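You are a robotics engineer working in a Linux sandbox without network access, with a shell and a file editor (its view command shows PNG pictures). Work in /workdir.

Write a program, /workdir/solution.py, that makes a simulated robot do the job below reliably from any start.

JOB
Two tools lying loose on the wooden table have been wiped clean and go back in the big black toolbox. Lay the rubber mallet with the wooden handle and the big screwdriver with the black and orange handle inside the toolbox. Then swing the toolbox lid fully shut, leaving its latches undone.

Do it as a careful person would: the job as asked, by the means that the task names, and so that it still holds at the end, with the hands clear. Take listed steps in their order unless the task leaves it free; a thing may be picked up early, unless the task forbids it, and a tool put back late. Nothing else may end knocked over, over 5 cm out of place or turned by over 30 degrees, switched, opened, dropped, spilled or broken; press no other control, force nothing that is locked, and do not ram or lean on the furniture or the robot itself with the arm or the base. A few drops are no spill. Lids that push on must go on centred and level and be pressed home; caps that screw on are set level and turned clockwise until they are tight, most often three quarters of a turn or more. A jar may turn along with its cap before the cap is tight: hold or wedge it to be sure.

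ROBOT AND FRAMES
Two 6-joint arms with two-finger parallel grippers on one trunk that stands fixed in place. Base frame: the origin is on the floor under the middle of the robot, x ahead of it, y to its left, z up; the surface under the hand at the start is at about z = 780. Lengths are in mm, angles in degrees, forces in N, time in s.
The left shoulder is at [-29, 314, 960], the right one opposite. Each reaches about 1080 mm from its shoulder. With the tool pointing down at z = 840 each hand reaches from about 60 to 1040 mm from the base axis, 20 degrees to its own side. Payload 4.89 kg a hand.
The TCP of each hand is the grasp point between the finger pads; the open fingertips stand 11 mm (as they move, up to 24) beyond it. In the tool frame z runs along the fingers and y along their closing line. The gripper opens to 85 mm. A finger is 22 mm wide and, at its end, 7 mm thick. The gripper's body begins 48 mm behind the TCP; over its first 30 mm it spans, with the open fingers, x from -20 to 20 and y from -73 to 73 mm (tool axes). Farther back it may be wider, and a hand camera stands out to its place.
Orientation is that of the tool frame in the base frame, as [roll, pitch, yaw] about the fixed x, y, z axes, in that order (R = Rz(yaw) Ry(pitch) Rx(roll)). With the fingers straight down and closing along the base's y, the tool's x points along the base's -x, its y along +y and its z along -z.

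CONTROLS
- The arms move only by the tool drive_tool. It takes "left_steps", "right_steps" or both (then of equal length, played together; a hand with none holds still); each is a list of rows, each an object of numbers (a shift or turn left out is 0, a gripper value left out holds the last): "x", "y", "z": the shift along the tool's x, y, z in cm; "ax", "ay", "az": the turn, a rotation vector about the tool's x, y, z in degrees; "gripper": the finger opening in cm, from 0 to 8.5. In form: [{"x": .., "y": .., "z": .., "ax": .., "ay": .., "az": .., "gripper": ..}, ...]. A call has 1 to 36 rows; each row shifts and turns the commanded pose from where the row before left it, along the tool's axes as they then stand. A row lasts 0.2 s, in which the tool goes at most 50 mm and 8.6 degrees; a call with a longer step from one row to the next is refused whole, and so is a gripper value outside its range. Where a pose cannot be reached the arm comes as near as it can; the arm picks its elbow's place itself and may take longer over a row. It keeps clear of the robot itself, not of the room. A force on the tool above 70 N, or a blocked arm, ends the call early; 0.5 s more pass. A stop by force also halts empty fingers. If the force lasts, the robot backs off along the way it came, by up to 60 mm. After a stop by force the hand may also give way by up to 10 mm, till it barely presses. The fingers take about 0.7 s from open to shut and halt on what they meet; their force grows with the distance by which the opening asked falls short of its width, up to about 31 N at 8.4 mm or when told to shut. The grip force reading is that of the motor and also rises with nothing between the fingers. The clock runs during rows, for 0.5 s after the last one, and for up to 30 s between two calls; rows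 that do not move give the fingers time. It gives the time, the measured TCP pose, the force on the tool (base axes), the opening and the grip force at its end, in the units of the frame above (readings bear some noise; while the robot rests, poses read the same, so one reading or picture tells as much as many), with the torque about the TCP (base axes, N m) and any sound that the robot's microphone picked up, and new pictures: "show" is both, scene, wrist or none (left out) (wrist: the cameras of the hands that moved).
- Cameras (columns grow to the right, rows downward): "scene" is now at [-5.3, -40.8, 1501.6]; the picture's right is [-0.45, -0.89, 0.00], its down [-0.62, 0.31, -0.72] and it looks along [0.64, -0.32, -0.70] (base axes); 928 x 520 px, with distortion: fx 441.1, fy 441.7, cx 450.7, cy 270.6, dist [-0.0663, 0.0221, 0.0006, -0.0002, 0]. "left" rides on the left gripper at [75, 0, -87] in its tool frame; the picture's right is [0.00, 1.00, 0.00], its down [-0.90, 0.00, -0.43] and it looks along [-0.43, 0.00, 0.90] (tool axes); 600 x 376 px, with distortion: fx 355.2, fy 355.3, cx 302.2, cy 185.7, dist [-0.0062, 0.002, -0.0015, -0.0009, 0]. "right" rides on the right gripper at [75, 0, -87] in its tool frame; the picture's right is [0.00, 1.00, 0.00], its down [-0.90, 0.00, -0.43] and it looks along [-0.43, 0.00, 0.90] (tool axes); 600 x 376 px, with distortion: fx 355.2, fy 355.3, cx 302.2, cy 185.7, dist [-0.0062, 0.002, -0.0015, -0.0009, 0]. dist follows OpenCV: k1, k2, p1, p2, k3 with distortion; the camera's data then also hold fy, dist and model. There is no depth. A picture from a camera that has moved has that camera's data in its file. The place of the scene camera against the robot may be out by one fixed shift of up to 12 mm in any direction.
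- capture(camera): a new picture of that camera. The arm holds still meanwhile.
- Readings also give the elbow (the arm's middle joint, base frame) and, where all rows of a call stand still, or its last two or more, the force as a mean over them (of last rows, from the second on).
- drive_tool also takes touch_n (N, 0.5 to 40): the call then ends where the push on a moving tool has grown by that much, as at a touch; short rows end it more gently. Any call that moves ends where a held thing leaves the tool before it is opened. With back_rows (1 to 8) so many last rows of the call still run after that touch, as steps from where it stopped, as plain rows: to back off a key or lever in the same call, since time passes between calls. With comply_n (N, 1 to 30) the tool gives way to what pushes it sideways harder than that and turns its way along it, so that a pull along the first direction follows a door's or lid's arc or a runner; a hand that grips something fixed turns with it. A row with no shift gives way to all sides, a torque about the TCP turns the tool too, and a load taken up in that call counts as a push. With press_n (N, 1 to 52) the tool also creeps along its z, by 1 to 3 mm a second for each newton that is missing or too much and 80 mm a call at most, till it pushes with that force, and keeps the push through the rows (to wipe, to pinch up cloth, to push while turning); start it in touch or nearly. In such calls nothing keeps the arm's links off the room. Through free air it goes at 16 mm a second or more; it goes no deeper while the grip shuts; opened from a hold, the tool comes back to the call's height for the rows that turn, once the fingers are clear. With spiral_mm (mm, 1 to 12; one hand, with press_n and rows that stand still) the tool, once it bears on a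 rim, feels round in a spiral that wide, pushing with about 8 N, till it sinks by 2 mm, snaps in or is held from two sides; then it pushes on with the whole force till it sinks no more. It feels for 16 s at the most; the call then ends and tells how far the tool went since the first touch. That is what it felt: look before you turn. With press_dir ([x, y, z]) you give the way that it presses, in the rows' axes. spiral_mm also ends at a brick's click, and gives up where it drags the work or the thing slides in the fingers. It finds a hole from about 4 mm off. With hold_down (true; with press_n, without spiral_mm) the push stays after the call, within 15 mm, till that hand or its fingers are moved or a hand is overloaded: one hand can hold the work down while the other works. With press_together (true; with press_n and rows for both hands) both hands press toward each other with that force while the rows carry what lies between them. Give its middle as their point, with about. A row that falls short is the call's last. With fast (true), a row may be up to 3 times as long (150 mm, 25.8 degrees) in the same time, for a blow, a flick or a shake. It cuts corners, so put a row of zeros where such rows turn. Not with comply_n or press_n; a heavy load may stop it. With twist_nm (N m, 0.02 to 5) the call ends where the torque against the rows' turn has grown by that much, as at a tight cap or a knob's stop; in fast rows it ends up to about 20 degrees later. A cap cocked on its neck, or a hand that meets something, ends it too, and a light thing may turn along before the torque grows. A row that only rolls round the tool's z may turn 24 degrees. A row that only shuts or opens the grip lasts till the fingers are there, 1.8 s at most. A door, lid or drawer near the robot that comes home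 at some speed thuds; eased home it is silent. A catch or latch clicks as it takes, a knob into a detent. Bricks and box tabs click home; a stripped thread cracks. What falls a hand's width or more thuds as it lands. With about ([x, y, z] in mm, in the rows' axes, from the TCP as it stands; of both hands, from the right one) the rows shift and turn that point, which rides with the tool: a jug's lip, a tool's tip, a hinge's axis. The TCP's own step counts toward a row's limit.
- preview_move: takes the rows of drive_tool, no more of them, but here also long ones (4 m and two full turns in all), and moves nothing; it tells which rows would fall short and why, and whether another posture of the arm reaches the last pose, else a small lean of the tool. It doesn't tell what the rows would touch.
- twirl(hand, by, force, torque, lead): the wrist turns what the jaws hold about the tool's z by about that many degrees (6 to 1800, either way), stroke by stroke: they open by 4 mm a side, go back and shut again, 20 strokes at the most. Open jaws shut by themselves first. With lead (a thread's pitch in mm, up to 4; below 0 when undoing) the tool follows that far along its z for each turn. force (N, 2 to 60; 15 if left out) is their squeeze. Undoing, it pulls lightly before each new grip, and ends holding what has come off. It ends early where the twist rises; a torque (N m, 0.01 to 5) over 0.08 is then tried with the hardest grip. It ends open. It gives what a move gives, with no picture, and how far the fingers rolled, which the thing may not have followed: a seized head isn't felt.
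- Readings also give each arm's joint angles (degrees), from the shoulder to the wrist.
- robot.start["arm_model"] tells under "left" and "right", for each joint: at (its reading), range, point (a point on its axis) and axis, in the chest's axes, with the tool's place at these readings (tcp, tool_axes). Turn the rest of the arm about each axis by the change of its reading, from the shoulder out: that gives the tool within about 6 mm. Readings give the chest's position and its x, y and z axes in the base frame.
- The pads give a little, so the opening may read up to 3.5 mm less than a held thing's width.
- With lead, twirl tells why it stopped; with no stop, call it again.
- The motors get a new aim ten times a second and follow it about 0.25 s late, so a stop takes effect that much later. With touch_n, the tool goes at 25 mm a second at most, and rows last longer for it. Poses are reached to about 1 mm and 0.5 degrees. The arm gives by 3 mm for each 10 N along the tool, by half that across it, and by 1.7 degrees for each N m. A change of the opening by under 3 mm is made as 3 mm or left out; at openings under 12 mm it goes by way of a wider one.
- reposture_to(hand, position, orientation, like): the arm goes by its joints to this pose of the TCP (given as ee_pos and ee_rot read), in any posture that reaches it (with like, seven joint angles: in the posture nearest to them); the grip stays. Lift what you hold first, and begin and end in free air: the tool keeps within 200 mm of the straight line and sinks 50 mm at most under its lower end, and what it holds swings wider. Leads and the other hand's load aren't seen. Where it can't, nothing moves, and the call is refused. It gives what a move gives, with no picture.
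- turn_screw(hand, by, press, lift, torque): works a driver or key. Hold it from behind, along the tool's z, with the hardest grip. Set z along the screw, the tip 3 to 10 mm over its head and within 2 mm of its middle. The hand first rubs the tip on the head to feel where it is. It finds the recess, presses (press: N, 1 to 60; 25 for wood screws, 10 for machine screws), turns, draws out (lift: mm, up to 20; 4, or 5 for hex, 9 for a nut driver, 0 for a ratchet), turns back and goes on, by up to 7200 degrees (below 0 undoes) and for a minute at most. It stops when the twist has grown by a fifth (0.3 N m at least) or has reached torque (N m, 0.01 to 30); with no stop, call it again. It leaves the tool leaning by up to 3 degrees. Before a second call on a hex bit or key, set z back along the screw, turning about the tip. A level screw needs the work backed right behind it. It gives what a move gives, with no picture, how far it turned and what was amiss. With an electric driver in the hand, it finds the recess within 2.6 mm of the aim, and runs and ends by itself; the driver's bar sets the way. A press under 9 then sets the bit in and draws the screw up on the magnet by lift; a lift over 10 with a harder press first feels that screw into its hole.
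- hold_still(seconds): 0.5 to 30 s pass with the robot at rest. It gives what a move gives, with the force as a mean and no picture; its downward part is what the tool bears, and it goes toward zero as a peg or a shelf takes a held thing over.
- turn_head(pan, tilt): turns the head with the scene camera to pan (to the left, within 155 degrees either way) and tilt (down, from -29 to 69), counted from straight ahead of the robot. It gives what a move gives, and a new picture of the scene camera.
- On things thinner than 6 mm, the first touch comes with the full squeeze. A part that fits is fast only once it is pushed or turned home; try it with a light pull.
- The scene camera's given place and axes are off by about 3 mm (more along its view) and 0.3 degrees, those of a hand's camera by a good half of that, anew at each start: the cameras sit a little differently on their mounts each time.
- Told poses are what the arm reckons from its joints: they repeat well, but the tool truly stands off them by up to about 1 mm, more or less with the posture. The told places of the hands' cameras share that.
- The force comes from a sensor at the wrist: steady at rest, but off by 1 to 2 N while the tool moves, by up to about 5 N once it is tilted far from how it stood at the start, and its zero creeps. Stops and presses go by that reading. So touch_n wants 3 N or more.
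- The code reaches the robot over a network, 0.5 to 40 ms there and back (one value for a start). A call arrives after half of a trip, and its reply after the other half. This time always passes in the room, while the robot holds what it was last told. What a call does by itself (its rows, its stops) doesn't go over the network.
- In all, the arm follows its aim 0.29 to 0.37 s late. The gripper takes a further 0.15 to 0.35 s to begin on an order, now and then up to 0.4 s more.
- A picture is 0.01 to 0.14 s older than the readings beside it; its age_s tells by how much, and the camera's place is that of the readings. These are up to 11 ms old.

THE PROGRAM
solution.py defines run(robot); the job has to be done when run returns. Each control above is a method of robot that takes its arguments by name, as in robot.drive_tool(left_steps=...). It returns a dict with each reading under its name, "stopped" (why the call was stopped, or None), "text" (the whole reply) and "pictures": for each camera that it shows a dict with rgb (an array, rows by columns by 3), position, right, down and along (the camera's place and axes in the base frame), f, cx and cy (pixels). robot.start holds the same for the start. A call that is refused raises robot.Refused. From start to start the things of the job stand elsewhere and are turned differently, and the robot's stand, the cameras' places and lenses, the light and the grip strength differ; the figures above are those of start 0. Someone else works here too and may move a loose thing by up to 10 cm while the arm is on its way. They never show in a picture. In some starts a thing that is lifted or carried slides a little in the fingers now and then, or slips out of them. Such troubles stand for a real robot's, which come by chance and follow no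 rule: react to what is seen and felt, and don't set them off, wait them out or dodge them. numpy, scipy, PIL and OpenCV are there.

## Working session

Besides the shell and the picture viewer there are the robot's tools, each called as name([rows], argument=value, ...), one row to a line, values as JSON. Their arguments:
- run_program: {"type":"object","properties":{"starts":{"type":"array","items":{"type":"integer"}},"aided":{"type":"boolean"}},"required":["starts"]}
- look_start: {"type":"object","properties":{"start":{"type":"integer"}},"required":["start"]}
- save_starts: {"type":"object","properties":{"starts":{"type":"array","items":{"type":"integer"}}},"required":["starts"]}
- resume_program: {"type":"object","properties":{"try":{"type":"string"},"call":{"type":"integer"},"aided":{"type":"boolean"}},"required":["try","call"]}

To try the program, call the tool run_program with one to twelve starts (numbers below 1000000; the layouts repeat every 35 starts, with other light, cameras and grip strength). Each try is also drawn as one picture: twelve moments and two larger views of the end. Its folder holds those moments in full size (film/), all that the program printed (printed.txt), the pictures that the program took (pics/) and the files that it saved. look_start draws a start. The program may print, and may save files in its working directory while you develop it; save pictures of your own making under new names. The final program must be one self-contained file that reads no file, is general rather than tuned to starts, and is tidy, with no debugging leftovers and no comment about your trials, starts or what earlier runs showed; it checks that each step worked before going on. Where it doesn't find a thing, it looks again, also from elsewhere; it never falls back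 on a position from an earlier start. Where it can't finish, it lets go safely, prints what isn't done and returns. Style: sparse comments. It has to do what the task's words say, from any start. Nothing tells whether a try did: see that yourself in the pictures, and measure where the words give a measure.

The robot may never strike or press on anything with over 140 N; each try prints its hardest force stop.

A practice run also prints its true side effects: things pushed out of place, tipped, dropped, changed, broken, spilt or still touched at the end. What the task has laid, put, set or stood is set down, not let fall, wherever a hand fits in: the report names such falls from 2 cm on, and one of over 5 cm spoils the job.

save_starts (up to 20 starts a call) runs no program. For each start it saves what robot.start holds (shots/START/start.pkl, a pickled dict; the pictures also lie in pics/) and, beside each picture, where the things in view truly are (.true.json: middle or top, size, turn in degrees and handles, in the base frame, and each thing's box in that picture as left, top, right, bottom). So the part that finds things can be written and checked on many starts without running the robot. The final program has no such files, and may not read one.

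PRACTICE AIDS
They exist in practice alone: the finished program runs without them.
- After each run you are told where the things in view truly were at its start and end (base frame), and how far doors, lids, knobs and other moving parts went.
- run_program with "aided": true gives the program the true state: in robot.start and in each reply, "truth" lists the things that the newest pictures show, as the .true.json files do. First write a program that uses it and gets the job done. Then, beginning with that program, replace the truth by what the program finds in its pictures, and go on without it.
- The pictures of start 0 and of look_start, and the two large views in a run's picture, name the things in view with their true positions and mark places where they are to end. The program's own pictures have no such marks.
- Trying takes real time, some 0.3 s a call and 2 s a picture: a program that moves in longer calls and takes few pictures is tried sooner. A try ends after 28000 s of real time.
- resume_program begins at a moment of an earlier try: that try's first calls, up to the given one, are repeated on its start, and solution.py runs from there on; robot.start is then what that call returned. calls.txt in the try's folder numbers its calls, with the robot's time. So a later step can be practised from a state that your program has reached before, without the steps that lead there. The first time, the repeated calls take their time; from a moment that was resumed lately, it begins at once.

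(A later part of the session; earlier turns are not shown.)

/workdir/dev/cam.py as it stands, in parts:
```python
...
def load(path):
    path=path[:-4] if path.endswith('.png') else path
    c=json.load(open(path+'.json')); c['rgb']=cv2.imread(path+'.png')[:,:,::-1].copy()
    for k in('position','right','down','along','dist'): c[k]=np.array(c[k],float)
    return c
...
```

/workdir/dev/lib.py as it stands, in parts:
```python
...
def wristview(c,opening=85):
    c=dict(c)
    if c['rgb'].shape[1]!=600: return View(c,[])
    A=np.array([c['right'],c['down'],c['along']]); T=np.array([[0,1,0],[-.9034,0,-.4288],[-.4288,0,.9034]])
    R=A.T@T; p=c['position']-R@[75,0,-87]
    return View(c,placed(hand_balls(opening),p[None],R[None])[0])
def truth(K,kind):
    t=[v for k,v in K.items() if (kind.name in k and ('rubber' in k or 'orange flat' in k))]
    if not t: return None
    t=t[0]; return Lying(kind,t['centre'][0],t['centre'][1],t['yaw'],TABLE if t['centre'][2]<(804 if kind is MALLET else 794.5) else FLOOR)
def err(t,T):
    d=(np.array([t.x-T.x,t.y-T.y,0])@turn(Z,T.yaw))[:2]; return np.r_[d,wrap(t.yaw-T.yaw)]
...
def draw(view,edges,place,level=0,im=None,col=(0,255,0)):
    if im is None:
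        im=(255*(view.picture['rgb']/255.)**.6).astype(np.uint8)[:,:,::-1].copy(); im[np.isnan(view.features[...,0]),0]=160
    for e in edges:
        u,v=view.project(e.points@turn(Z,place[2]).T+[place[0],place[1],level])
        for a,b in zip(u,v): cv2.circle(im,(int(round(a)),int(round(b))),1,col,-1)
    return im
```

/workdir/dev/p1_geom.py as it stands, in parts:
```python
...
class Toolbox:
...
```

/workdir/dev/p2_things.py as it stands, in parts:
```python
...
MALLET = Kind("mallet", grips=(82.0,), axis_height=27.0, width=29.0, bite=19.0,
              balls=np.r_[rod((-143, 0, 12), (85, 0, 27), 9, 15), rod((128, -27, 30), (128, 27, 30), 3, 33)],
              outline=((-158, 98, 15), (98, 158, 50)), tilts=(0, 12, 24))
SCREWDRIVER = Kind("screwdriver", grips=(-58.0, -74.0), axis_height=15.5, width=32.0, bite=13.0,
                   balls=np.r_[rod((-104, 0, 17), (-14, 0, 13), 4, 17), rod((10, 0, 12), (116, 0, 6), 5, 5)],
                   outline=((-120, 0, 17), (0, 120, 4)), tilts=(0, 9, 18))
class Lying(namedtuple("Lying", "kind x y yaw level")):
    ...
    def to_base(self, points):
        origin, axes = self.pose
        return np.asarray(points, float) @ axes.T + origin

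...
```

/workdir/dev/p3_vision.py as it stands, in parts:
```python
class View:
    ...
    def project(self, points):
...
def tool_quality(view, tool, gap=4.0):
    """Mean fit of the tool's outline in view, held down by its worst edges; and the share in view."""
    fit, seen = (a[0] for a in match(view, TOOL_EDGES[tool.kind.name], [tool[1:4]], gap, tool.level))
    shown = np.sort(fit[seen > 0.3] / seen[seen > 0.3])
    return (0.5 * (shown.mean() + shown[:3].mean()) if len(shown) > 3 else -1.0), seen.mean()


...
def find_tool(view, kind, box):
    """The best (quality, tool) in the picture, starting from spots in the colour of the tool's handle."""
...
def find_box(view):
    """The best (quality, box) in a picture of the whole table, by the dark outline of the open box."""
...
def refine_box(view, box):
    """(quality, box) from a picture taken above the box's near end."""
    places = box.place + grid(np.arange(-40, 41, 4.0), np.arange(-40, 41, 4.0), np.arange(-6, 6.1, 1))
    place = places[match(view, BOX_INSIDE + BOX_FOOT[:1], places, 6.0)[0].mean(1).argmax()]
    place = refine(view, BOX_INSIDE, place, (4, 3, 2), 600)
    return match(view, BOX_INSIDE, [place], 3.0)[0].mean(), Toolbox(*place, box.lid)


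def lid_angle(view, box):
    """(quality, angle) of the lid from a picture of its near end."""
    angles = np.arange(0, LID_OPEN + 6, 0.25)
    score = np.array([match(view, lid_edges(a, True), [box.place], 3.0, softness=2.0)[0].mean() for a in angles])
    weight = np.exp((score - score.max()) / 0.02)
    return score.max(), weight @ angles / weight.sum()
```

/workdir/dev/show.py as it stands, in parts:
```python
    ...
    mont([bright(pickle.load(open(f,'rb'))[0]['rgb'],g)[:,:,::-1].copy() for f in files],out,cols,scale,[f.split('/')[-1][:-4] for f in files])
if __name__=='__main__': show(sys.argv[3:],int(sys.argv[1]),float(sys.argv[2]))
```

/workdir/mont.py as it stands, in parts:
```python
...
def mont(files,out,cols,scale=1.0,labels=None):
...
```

View /workdir/v/a.png

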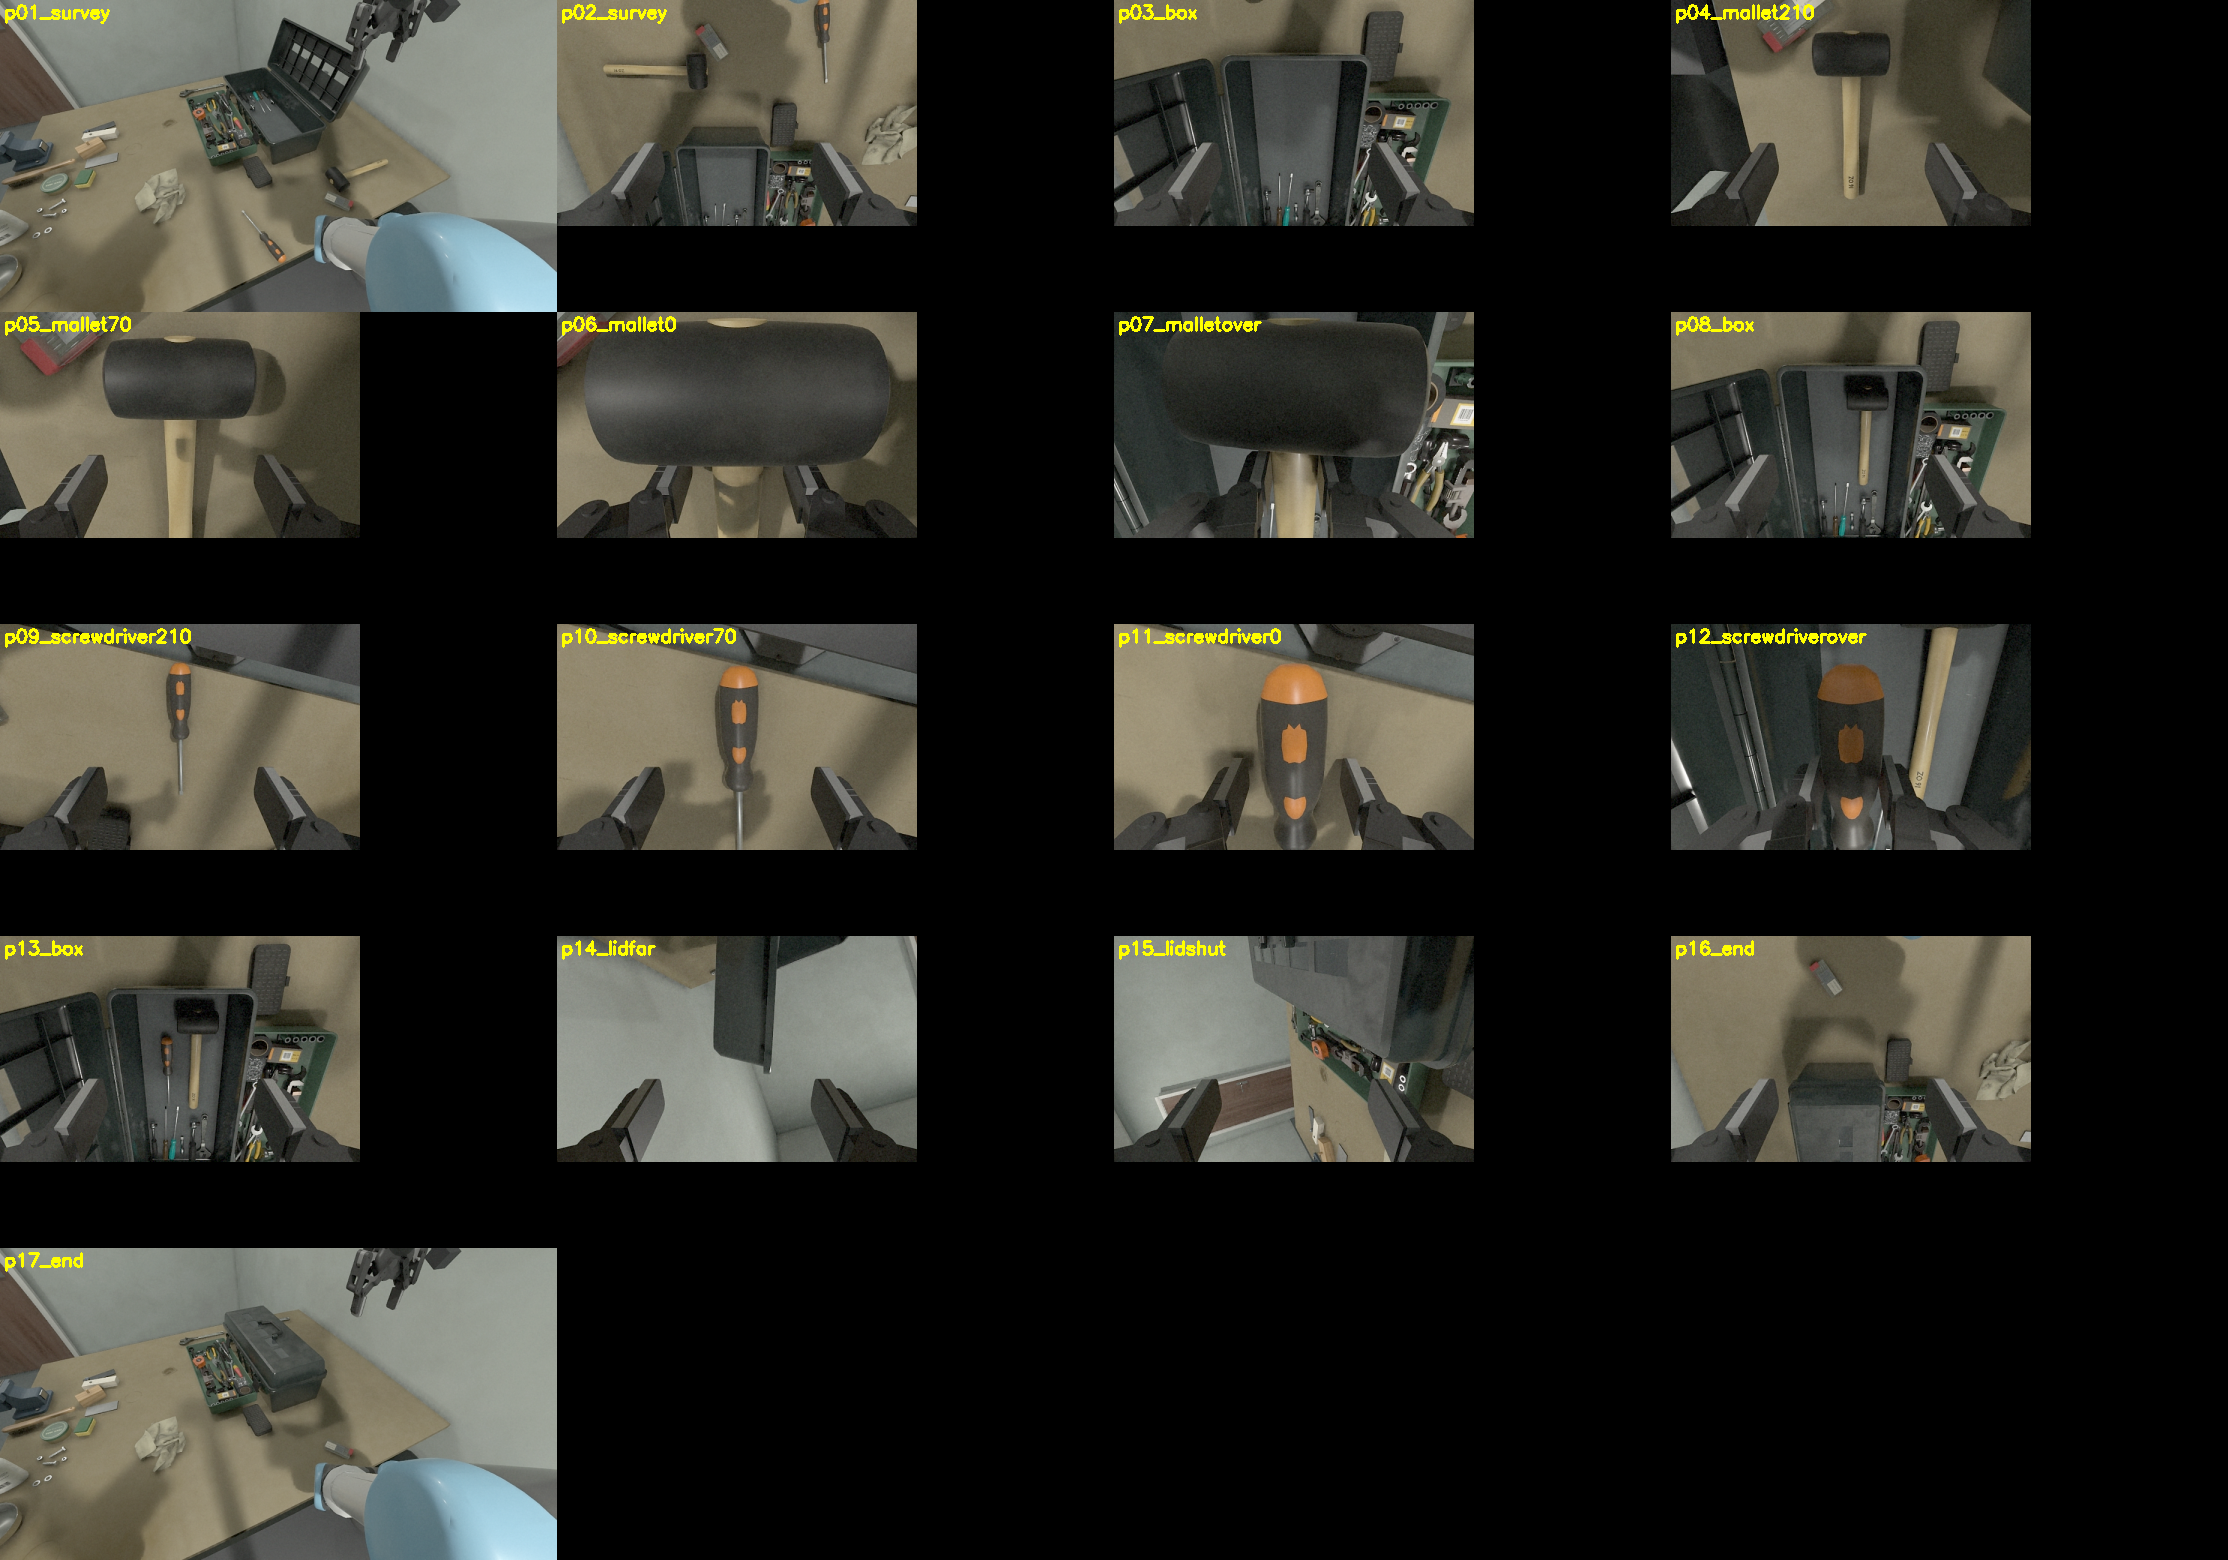

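```bash
cd /workdir && cat > dev/t4.py <<'E'
exec(open('dev/lib.py').read())
from multiprocessing import Pool
def job(d):
    out=[]
    for f in sorted(glob.glob(d+'/p*.pkl')):
        c,K,names=pickle.load(open(f,'rb')); tag=f.split('_')[-1][:-4]
        box=Toolbox(*K['toolbox']['top'][:2],0); v=wristview(c)
        s=f'{d[5:]:12s} {tag:15s}'
        if tag=='box':
            q,b=refine_box(v,Toolbox(*(box.place+[12,-15,-1.5]))); s+=f' box {q:.2f} {b.place-box.place}'
        if tag=='lidfar':
            q,a=lid_angle(v,box); s+=f' lid {q:.2f} {a:.1f}'
        elif tag=='survey' and c['rgb'].shape[1]>600:
            q,b=find_box(v); s+=f' box {q:.2f} {b.place-box.place}'
        if tag in('survey','box') or tag.endswith('210') or tag.endswith('70'):
            for kind in(MALLET,SCREWDRIVER):
                q,t=find_tool(v,kind,box); T=truth(K,kind)
                if T is None: continue
                qt,seen=tool_quality(v,T)
                e=err(t,T) if t else None
                s+=f' |{kind.name[0]} true {qt:.2f}/{seen:.2f} found {q:.2f} '+('-' if t is None else (str(e) if np.abs(e).max()<25 else 'BAD'))
        elif tag!='lidfar': continue
        out.append(s)
    return '\n'.join(out)
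with Pool(4) as p:
    for o in p.map(job,['runs/004_start0']+sorted(glob.glob('runs/007_*'))): print(o)
E
nproc; time python3 dev/t4.py
```

```text
2multiprocessing.pool.RemoteTraceback: 
"""
Traceback (most recent call last):
  File "/workdir/dev/t4.py", line 7, in job
    box=Toolbox(*K['toolbox']['top'][:2],0); v=wristview(c)
                 ~~~~~~~~~~~~^^^^^^^
KeyError: 'top'
"""

The above exception was the direct cause of the following exception:

Traceback (most recent call last):
  File "/workdir/dev/t4.py", line 26, in <module>
    for o in p.map(job,['runs/004_start0']+sorted(glob.glob('runs/007_*'))): print(o)
             ~~~~~^^^^^^^^^^^^^^^^^^^^^^^^^^^^^^^^^^^^^^^^^^^^^^^^^^^^^^^^^
KeyError: 'top'

real	0m10.608s
user	0m18.799s
sys	0m0.709s
```

```bash
cd /workdir && sed -i "s/box=Toolbox(\*K\['toolbox'\]\['top'\]\[:2\],0); v=wristview(c)/box=Toolbox(*K['toolbox'].get('top',K['toolbox'].get('centre'))[:2],0); v=wristview(c)/; s/Pool(4)/Pool(2)/" dev/t4.py && time python3 dev/t4.py
```

```text
004_start0   survey          box 0.48 [-0.2  4.9 -1. ] |m true 0.39/1.00 found 0.44 [ 3.2  3.5 -0.8] |s true 0.64/1.00 found 0.77 [-2.7 -1.4  0. ]
004_start0   survey          |m true 0.43/1.00 found 0.58 [-3.5 -0.7 -0.3] |s true 0.26/1.00 found 0.51 [-5.1 -0.5 -0.3]
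004_start0   box             box 0.80 [-7.3 -1.8  0.2] |m true -1.00/0.00 found 0.34 BAD |s true -1.00/0.00 found 0.48 BAD
004_start0   mallet210       |m true 0.64/1.00 found 0.67 [-1.5  1.6 -0.1] |s true -1.00/0.00 found 0.31 BAD
004_start0   mallet70        |m true 0.62/0.79 found 0.63 [-2.5  1.1  0.5] |s true -1.00/0.00 found 0.38 BAD
004_start0   box             box 0.80 [-6.9 -1.9  0.1] |m true 0.51/1.00 found 0.63 [-1.8  1.7 -0.7] |s true -1.00/0.00 found 0.34 BAD
004_start0   screwdriver210  |m true -1.00/0.00 found 0.23 BAD |s true 0.59/1.00 found 0.86 [-3.1 -0.7 -0.4]
004_start0   screwdriver70   |m true -1.00/0.00 found 0.18 BAD |s true 0.63/0.97 found 0.84 [-1.5 -0.6 -0.3]
004_start0   box             box 0.80 [-8.6 -1.7  0.1] |m true 0.46/1.00 found 0.59 [-2.   1.5 -0.6] |s true 0.23/1.00 found 0.44 [-4.3 -2.3  0.2]
004_start0   lidfar          lid 0.61 112.1
007_start1   survey          box 0.65 [ 2.5  8.  -1.1] |m true 0.43/1.00 found 0.48 [ 2.3  0.4 -0.8] |s true 0.67/1.00 found 0.76 [-1.9  1.4  0.2]
007_start1   survey          |m true 0.67/1.00 found 0.73 [-1.3 -0.2 -0.7] |s true 0.38/0.90 found 0.63 [-5.9  0.7  0.2]
007_start1   box             box 0.81 [-6.  -0.6  0. ] |m true -1.00/0.00 found 0.37 BAD |s true -1.00/0.00 found 0.40 BAD
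007_start1   mallet210       |m true 0.74/1.00 found 0.78 [-0.5  2.  -0.1] |s true -1.00/0.00 found 0.33 BAD
007_start1   mallet70        |m true 0.68/0.79 found 0.73 [-2.1  2.2  0.6] |s true -1.00/0.00 found 0.34 BAD
007_start1   box             box 0.85 [ 0.9 -0.7  0. ] |m true 0.50/1.00 found 0.62 [-2.2  0.5  0.3] |s true -1.00/0.00 found 0.32 BAD
007_start1   screwdriver210  |m true -1.00/0.00 found 0.16 BAD |s true 0.54/1.00 found 0.87 [-4.  -1.2  0.5]
007_start1   screwdriver70   |m true -1.00/0.00 found 0.24 BAD |s true 0.56/0.97 found 0.82 [-1.8 -1.5  0.5]
007_start1   box             box 0.82 [-7.3  0.1  0. ] |m true 0.55/1.00 found 0.62 [-1.7 -0.2  0.2] |s true 0.33/1.00 found 0.46 [-5.3  0.   0.1]
007_start1   lidfar          lid 0.63 112.2
007_start11  survey          box 0.54 [-9.8 10.3 -1.9] |m true 0.25/1.00 found 0.43 [2.3 3.8 0.1] |s true 0.08/1.00 found 0.56 [-3.1  4.9 -0.1]
007_start11  survey          |m true 0.14/1.00 found 0.57 [-9.2  3.   0.1] |s true 0.29/1.00 found 0.66 [-7.2 -1.2  0.4]
007_start11  box             box 0.77 [-8.5 -3.7  0.1] |m true 0.29/0.53 found 0.28 BAD |s true -1.00/0.00 found 0.38 BAD
007_start11  mallet210       |m true 0.41/1.00 found 0.58 [-0.1  3.1  0.4] |s true -1.00/0.00 found 0.19 BAD
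007_start11  mallet70        |m true 0.50/0.79 found 0.43 [-2.   2.3  0.3] |s true -1.00/0.00 found 0.13 BAD
007_start13  survey          box 0.62 [ 2.9 12.4 -1.1] |m true 0.28/1.00 found 0.38 [-4.9  2.3  1.1] |s true 0.50/1.00 found 0.58 [-1.4 -2.1  0. ]
007_start13  survey          |m true 0.65/1.00 found 0.70 [0.4 1.8 0.3] |s true 0.53/0.85 found 0.60 [-1.6 -2.5 -0.5]
007_start13  box             box 0.83 [1.5 1.2 0. ] |m true -1.00/0.24 found 0.35 BAD |s true -1.00/0.00 found 0.46 BAD
007_start13  mallet210       |m true 0.74/1.00 found 0.72 [ 1.3  0.7 -0.3] |s true -1.00/0.00 found 0.16 BAD
007_start13  mallet70        |m true 0.65/0.79 found 0.65 [-0.5  0.6  0.4] |s true -1.00/0.00 found 0.11 BAD
007_start13  box             box 0.85 [ 1.   1.3 -0. ] |m true 0.27/1.00 found 0.59 [-3.9 -1.6 -0.4] |s true -1.00/0.00 found 0.43 BAD
007_start13  screwdriver210  |m true -1.00/0.00 found 0.18 BAD |s true 0.48/1.00 found 0.70 [-3.3 -0.7 -0.3]
007_start13  screwdriver70   |m true -1.00/0.00 found 0.28 BAD |s true 0.53/0.97 found 0.65 [-1.5 -0.6 -0.4]
007_start13  box             box 0.79 [ 9.6  1.3 -0.1] |m true 0.29/1.00 found 0.60 [-3.5 -1.8 -0.4] |s true 0.44/1.00 found 0.43 [-2.6  0.7  0.4]
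007_start13  lidfar          lid 0.62 111.5
007_start2   survey          box 0.60 [-9.   4.6 -1.2] |m true 0.06/1.00 found 0.43 [-0.7  6.2  0.5] |s true -0.15/1.00 found 0.44 [ -2.2 -10.8   0.2]
007_start2   survey          |m true -0.09/1.00 found 0.58 [-3.3  6.2  0.1] |s true 0.31/1.00 found 0.50 [-3.7 -0.7  0. ]
007_start2   box             box 0.79 [-9.9 -3.8 -0.1] |m true 0.27/0.30 found 0.35 BAD |s true -1.00/0.00 found 0.34 BAD
007_start2   mallet210       |m true 0.29/1.00 found 0.55 [ 0.6  3.4 -0.5] |s true -1.00/0.00 found 0.12 BAD
007_start2   mallet70        |m true 0.39/0.79 found 0.60 [-1.3  3.9  0.9] |s true -1.00/0.00 found 0.11 BAD
007_start3   survey          box 0.68 [10.9  1.6 -0.7] |m true 0.37/1.00 found 0.37 [ 1.  -3.1 -0.1] |s true 0.04/1.00 found 0.49 [-8.3 -6.8  0.6]
007_start3   survey          |m true 0.41/1.00 found 0.49 [-3.6 -0.5  0.3] |s true 0.29/1.00 found 0.55 [-6.7  1.5  0.2]
007_start3   box             box 0.82 [ 0.4 -3.6 -0. ] |m true -1.00/0.21 found 0.35 BAD |s true -1.00/0.00 found 0.35 BAD
007_start3   mallet210       |m true 0.48/1.00 found 0.58 [-0.3  3.7  0.4] |s true -1.00/0.00 found 0.31 BAD
007_start3   mallet70        |m true 0.55/0.79 found 0.55 [-1.6  3.1 -0.4] |s true -1.00/0.00 found 0.14 BAD
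007_start3   box             box 0.83 [-0.2 -3.6  0. ] |m true 0.40/1.00 found 0.62 [-1.8  3.4  0.2] |s true -1.00/0.00 found 0.35 BAD
007_start3   screwdriver210  |m true -1.00/0.00 found 0.23 BAD |s true -0.05/0.88 found 0.57 [-7.4  3.6  0. ]
007_start3   screwdriver70   |m true -1.00/0.00 found 0.21 BAD |s true -0.30/0.85 found 0.42 [-10.1   3.5   0.2]
007_start3   box             box 0.83 [ 0.5 -3.3  0. ] |m true 0.47/1.00 found 0.63 [-1.9  3.   0.1] |s true -0.04/1.00 found 0.44 BAD
007_start3   lidfar          lid 0.60 112.3
007_start4   survey          box 0.65 [-4.6  9.1 -0.9] |m true 0.21/1.00 found 0.43 [ 2.8 10.7 -0.2] |s true 0.49/1.00 found 0.57 [ 3.2 -0.5  0.5]
007_start4   survey          |m true 0.44/1.00 found 0.65 [-3.5  2.1 -0.3] |s true 0.45/1.00 found 0.67 [-1.   3.3  0.3]
007_start4   box             box 0.82 [-12.3  -1.    0.3] |m true -1.00/0.00 found 0.35 BAD |s true -1.00/0.00 found 0.34 BAD
007_start4   mallet210       |m true 0.55/1.00 found 0.64 [1.6 3.3 0.2] |s true -1.00/0.00 found 0.25 BAD
007_start4   mallet70        |m true 0.59/0.79 found 0.61 [0.4 3.1 0.4] |s true -1.00/0.00 found 0.21 BAD
007_start4   box             box 0.83 [-2.6 -1.2  0.2] |m true 0.67/1.00 found 0.64 [1.  0.8 0.2] |s true -1.00/0.00 found 0.33 BAD
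007_start4   screwdriver210  |m true -1.00/0.00 found 0.18 BAD |s true 0.34/0.88 found 0.74 [-4.3  2.5  0.7]
007_start4   screwdriver70   |m true -1.00/0.00 found 0.21 BAD |s true -0.08/0.85 found 0.32 [11.   3.4  2.5]
007_start4   box             box 0.83 [-13.2  -1.2   0.3] |m true 0.63/1.00 found 0.62 [1.  1.  0.3] |s true 0.30/1.00 found 0.44 [-3.9  1.9 -0.2]
007_start4   lidfar          lid 0.56 112.5
007_start6   survey          box 0.64 [ 5.3  2.3 -1. ] |m true 0.38/1.00 found 0.40 [-3.3  1.6 -0.3] |s true 0.42/1.00 found 0.44 [ 3.  -2.7 -0. ]
007_start6   survey          |m true 0.45/1.00 found 0.55 [-2.5  1.  -0.7] |s true 0.48/1.00 found 0.53 [-2.  -1.  -0.5]
007_start6   box             box 0.79 [-8.4 -2.3  0.1] |m true 0.58/0.61 found 0.37 BAD |s true -1.00/0.00 found 0.36 BAD
007_start6   mallet210       |m true 0.35/1.00 found 0.64 [-0.9  3.8 -0.5] |s true -1.00/0.00 found 0.30 BAD
007_start6   mallet70        |m true 0.61/0.79 found 0.63 [-2.   3.4  0.4] |s true -1.00/0.00 found -1.00 -
007_start6   box             box 0.82 [-9.3 -2.   0. ] |m true 0.49/1.00 found 0.63 [-2.2  1.8 -0.2] |s true -1.00/0.00 found 0.37 BAD
007_start6   screwdriver210  |m true -1.00/0.00 found 0.19 BAD |s true 0.38/1.00 found 0.68 [-2.2 -3.5  0.1]
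007_start6   screwdriver70   |m true -1.00/0.00 found 0.16 BAD |s true 0.41/0.97 found 0.57 [-0.5 -3.2 -0.2]
007_start6   box             box 0.84 [ 0.9 -2.1  0. ] |m true 0.49/1.00 found 0.62 [-2.2  1.8 -0.2] |s true 0.28/1.00 found 0.45 [-3.7 -1.9  0.5]
007_start6   lidfar          lid 0.61 112.3
007_start9   survey          box 0.63 [ 0.3  9.5 -1.4] |m true 0.45/1.00 found 0.51 [ 3.1  3.3 -0.9] |s true 0.34/1.00 found 0.68 [-6.   1.1 -0.6]
007_start9   survey          |m true 0.46/1.00 found 0.75 [-4.3 -2.6 -0.7] |s true 0.53/1.00 found 0.62 [ 1.5  1.3 -0.6]
007_start9   box             box 0.82 [ 2.8 -4.1  0.1] |m true -1.00/0.00 found 0.35 BAD |s true -1.00/0.00 found 0.35 BAD
007_start9   mallet210       |m true 0.60/1.00 found 0.80 [-2.3  3.4 -0.1] |s true -1.00/0.00 found 0.31 BAD
007_start9   mallet70        |m true 0.54/0.79 found 0.75 [-3.2  3.3 -0.4] |s true -1.00/0.00 found 0.34 BAD
007_start9   box             box 0.84 [ 2.6 -4.2  0. ] |m true 0.30/1.00 found 0.60 [-3.8  3.9  0. ] |s true -1.00/0.00 found 0.33 BAD
007_start9   screwdriver210  |m true -1.00/0.00 found 0.13 BAD |s true 0.60/1.00 found 0.71 [-0.2 -2.4 -0.4]
007_start9   screwdriver70   |m true -1.00/0.00 found 0.23 BAD |s true 0.57/0.97 found 0.64 [ 0.8 -3.  -0.3]
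007_start9   box             box 0.84 [ 2.  -4.   0.1] |m true 0.28/1.00 found 0.62 [-3.5  3.7 -0. ] |s true 0.12/1.00 found 0.45 [-1.8 -4.  -0.5]
007_start9   lidfar          lid 0.59 112.5
real	0m14.764s
user	0m28.488s
sys	0m0.427s
```

```bash
cd /workdir && cat > dev/t5.py <<'E'
exec(open('dev/lib.py').read())
sys.path.insert(0,'.'); from mont import mont
ims=[];lab=[]
kind=MALLET if sys.argv[1]=='m' else SCREWDRIVER
for f in sys.argv[4:]:
    c,K,names=pickle.load(open(f,'rb')); v=wristview(c); T=truth(K,kind)
    box=Toolbox(*K['toolbox'].get('top',K['toolbox'].get('centre'))[:2],0)
    q,t=find_tool(v,kind,box)
    im=draw(v,TOOL_EDGES[kind.name],T[1:4],T.level)
    if t: draw(v,TOOL_EDGES[kind.name],t[1:4],t.level,im,(255,0,255))
    ims.append(im); lab.append(f.split('_',1)[1][:-4]+' %.2f'%q)
mont(ims,'v/a.png',int(sys.argv[2]),float(sys.argv[3]),lab)
E
python3 dev/t5.py s 3 1.1 runs/007_start{3,4,6}/p*screwdriver70.pkl runs/007_start{3,4,6}/p*screwdriver210.pkl runs/007_start{3,4,6}/p13_box.pkl
```

```text
(no output)
```

View /workdir/v/a.png

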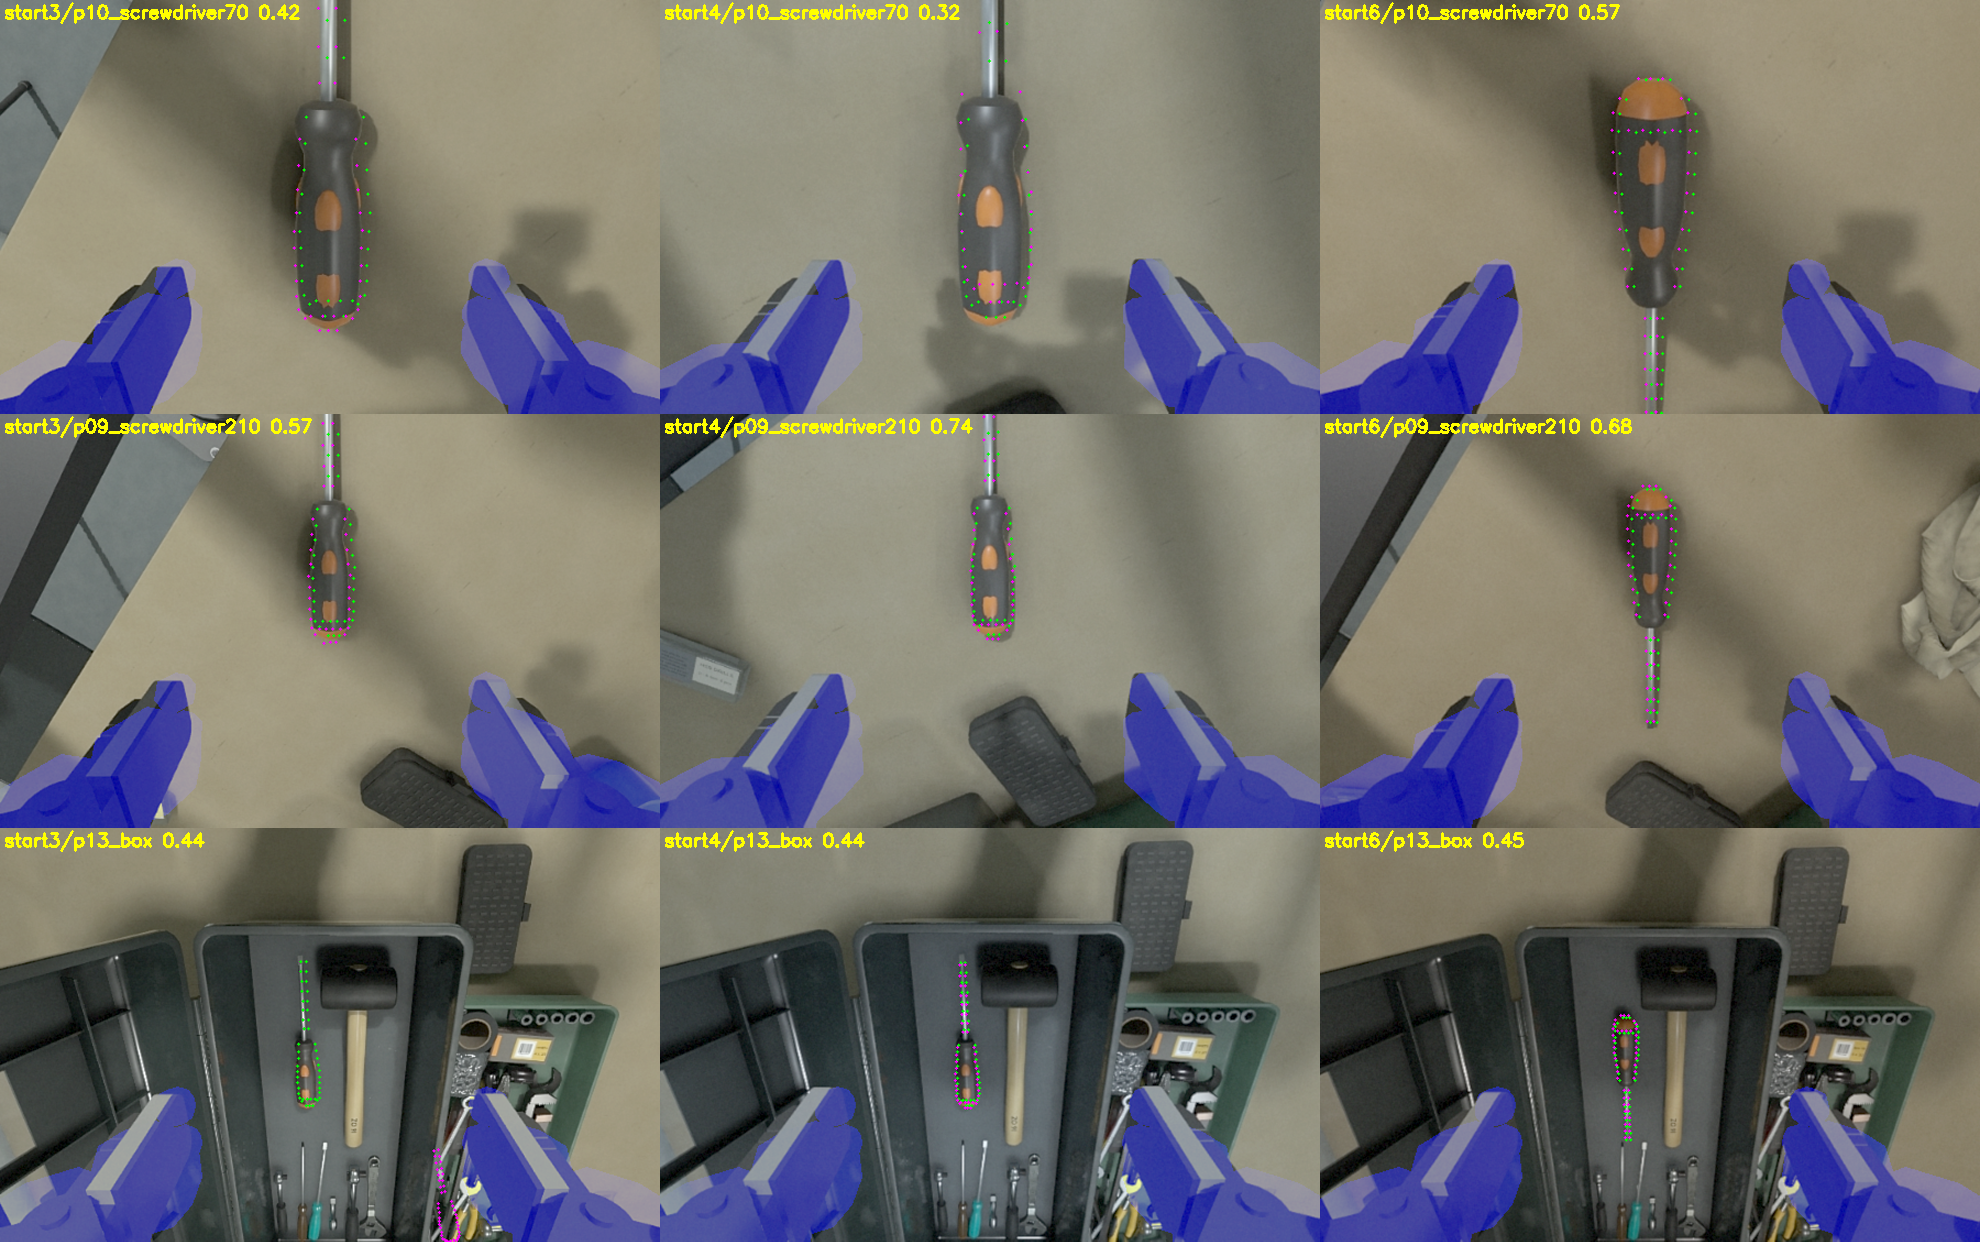

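```bash
cd /workdir && cat > dev/t6.py <<'E'
exec(open('dev/lib.py').read())
sys.path.insert(0,'.'); from mont import mont
# unwrap along the axis: rows = s on the top line of the tool, cols = lateral at axis level
def strip(f,kind,zf,dy):
    c,K,names=pickle.load(open(f,'rb')); v=wristview(c); T=truth(K,kind)
    L=135 if kind is SCREWDRIVER else 175
    ss=np.arange(-L,L,0.25); W=30 if kind is SCREWDRIVER else 65; ts=np.arange(-W,W,0.25)
    P=np.stack(np.broadcast_arrays(ss[None],ts[:,None]+dy,zf(ss)[None]),-1)
    u,w=v.project(T.to_base(P)); im=cv2.remap((255*(c['rgb']/255.)**.6).astype(np.uint8)[:,:,::-1].copy(),u,w,cv2.INTER_CUBIC)
    for s in range(-L//10*10+10,L,10):
        x=int((s+L)*4); cv2.line(im,(x,0),(x,12),(0,255,0),1); cv2.line(im,(x,W*4-2),(x,W*4+2),(0,255,0),1)
        if s%20==0: cv2.putText(im,str(s),(x-12,26),0,0.4,(0,255,0),1)
    for t in range(-W,W,5): cv2.line(im,(0,(t+W)*4),(12 if t%10 else 24,(t+W)*4),(0,255,0),1)
    return im
if __name__=='__main__':
    ax=lambda s:np.interp(s,[-103,120],[17,4])
    top=lambda s:ax(s)+np.interp(s,[-120,-112,-101,-80,-45,-22,-9,0,1],[0,13,16,17,15,10,13,8,3.5])
    fs=[('runs/007_start1/p10_screwdriver70.pkl',-1.5),('runs/007_start4/p10_screwdriver70.pkl',3),('runs/007_start1/p09_screwdriver210.pkl',-1.3),('runs/007_start4/p09_screwdriver210.pkl',2.6)]
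    mont([strip(f,SCREWDRIVER,z,dy) for f,dy in fs for z in(ax,top)],'v/a.png',2,0.95)
E
python3 dev/t6.py
```

```text
(no output)
```

View /workdir/v/a.png

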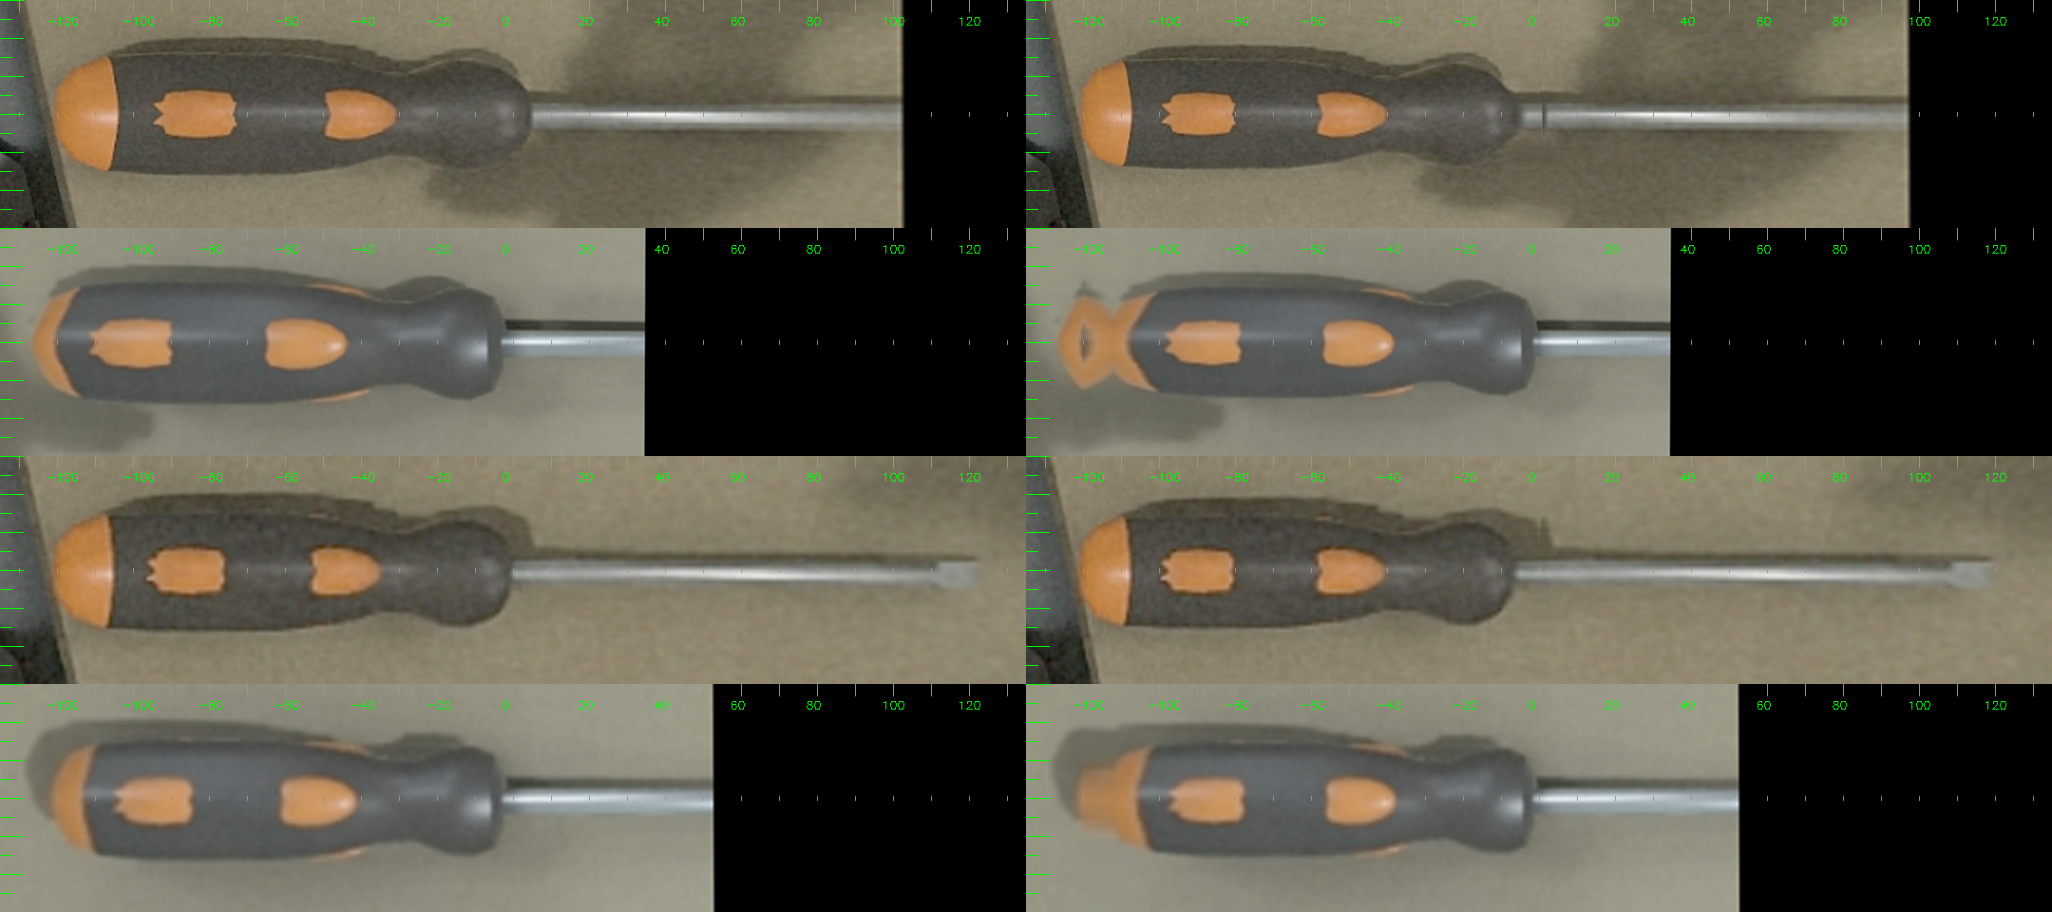

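```bash
cd /workdir && cat > dev/t7.py <<'E'
__name__='x'
exec(open('dev/t6.py').read())
ax=lambda s:np.interp(s,[-150,128],[11,30])
fs=[('runs/007_start1/p04_mallet210.pkl',2),('runs/007_start11/p04_mallet210.pkl',3),('runs/007_start1/p02_survey.pkl',0),('runs/007_start11/p01_survey.pkl',3),('runs/007_start2/p02_survey.pkl',6),('runs/007_start3/p01_survey.pkl',-3)]
mont([strip(f,MALLET,ax,dy) for f,dy in fs],'v/a.png',2,0.7)
E
python3 dev/t7.py
```

```text
(no output)
```

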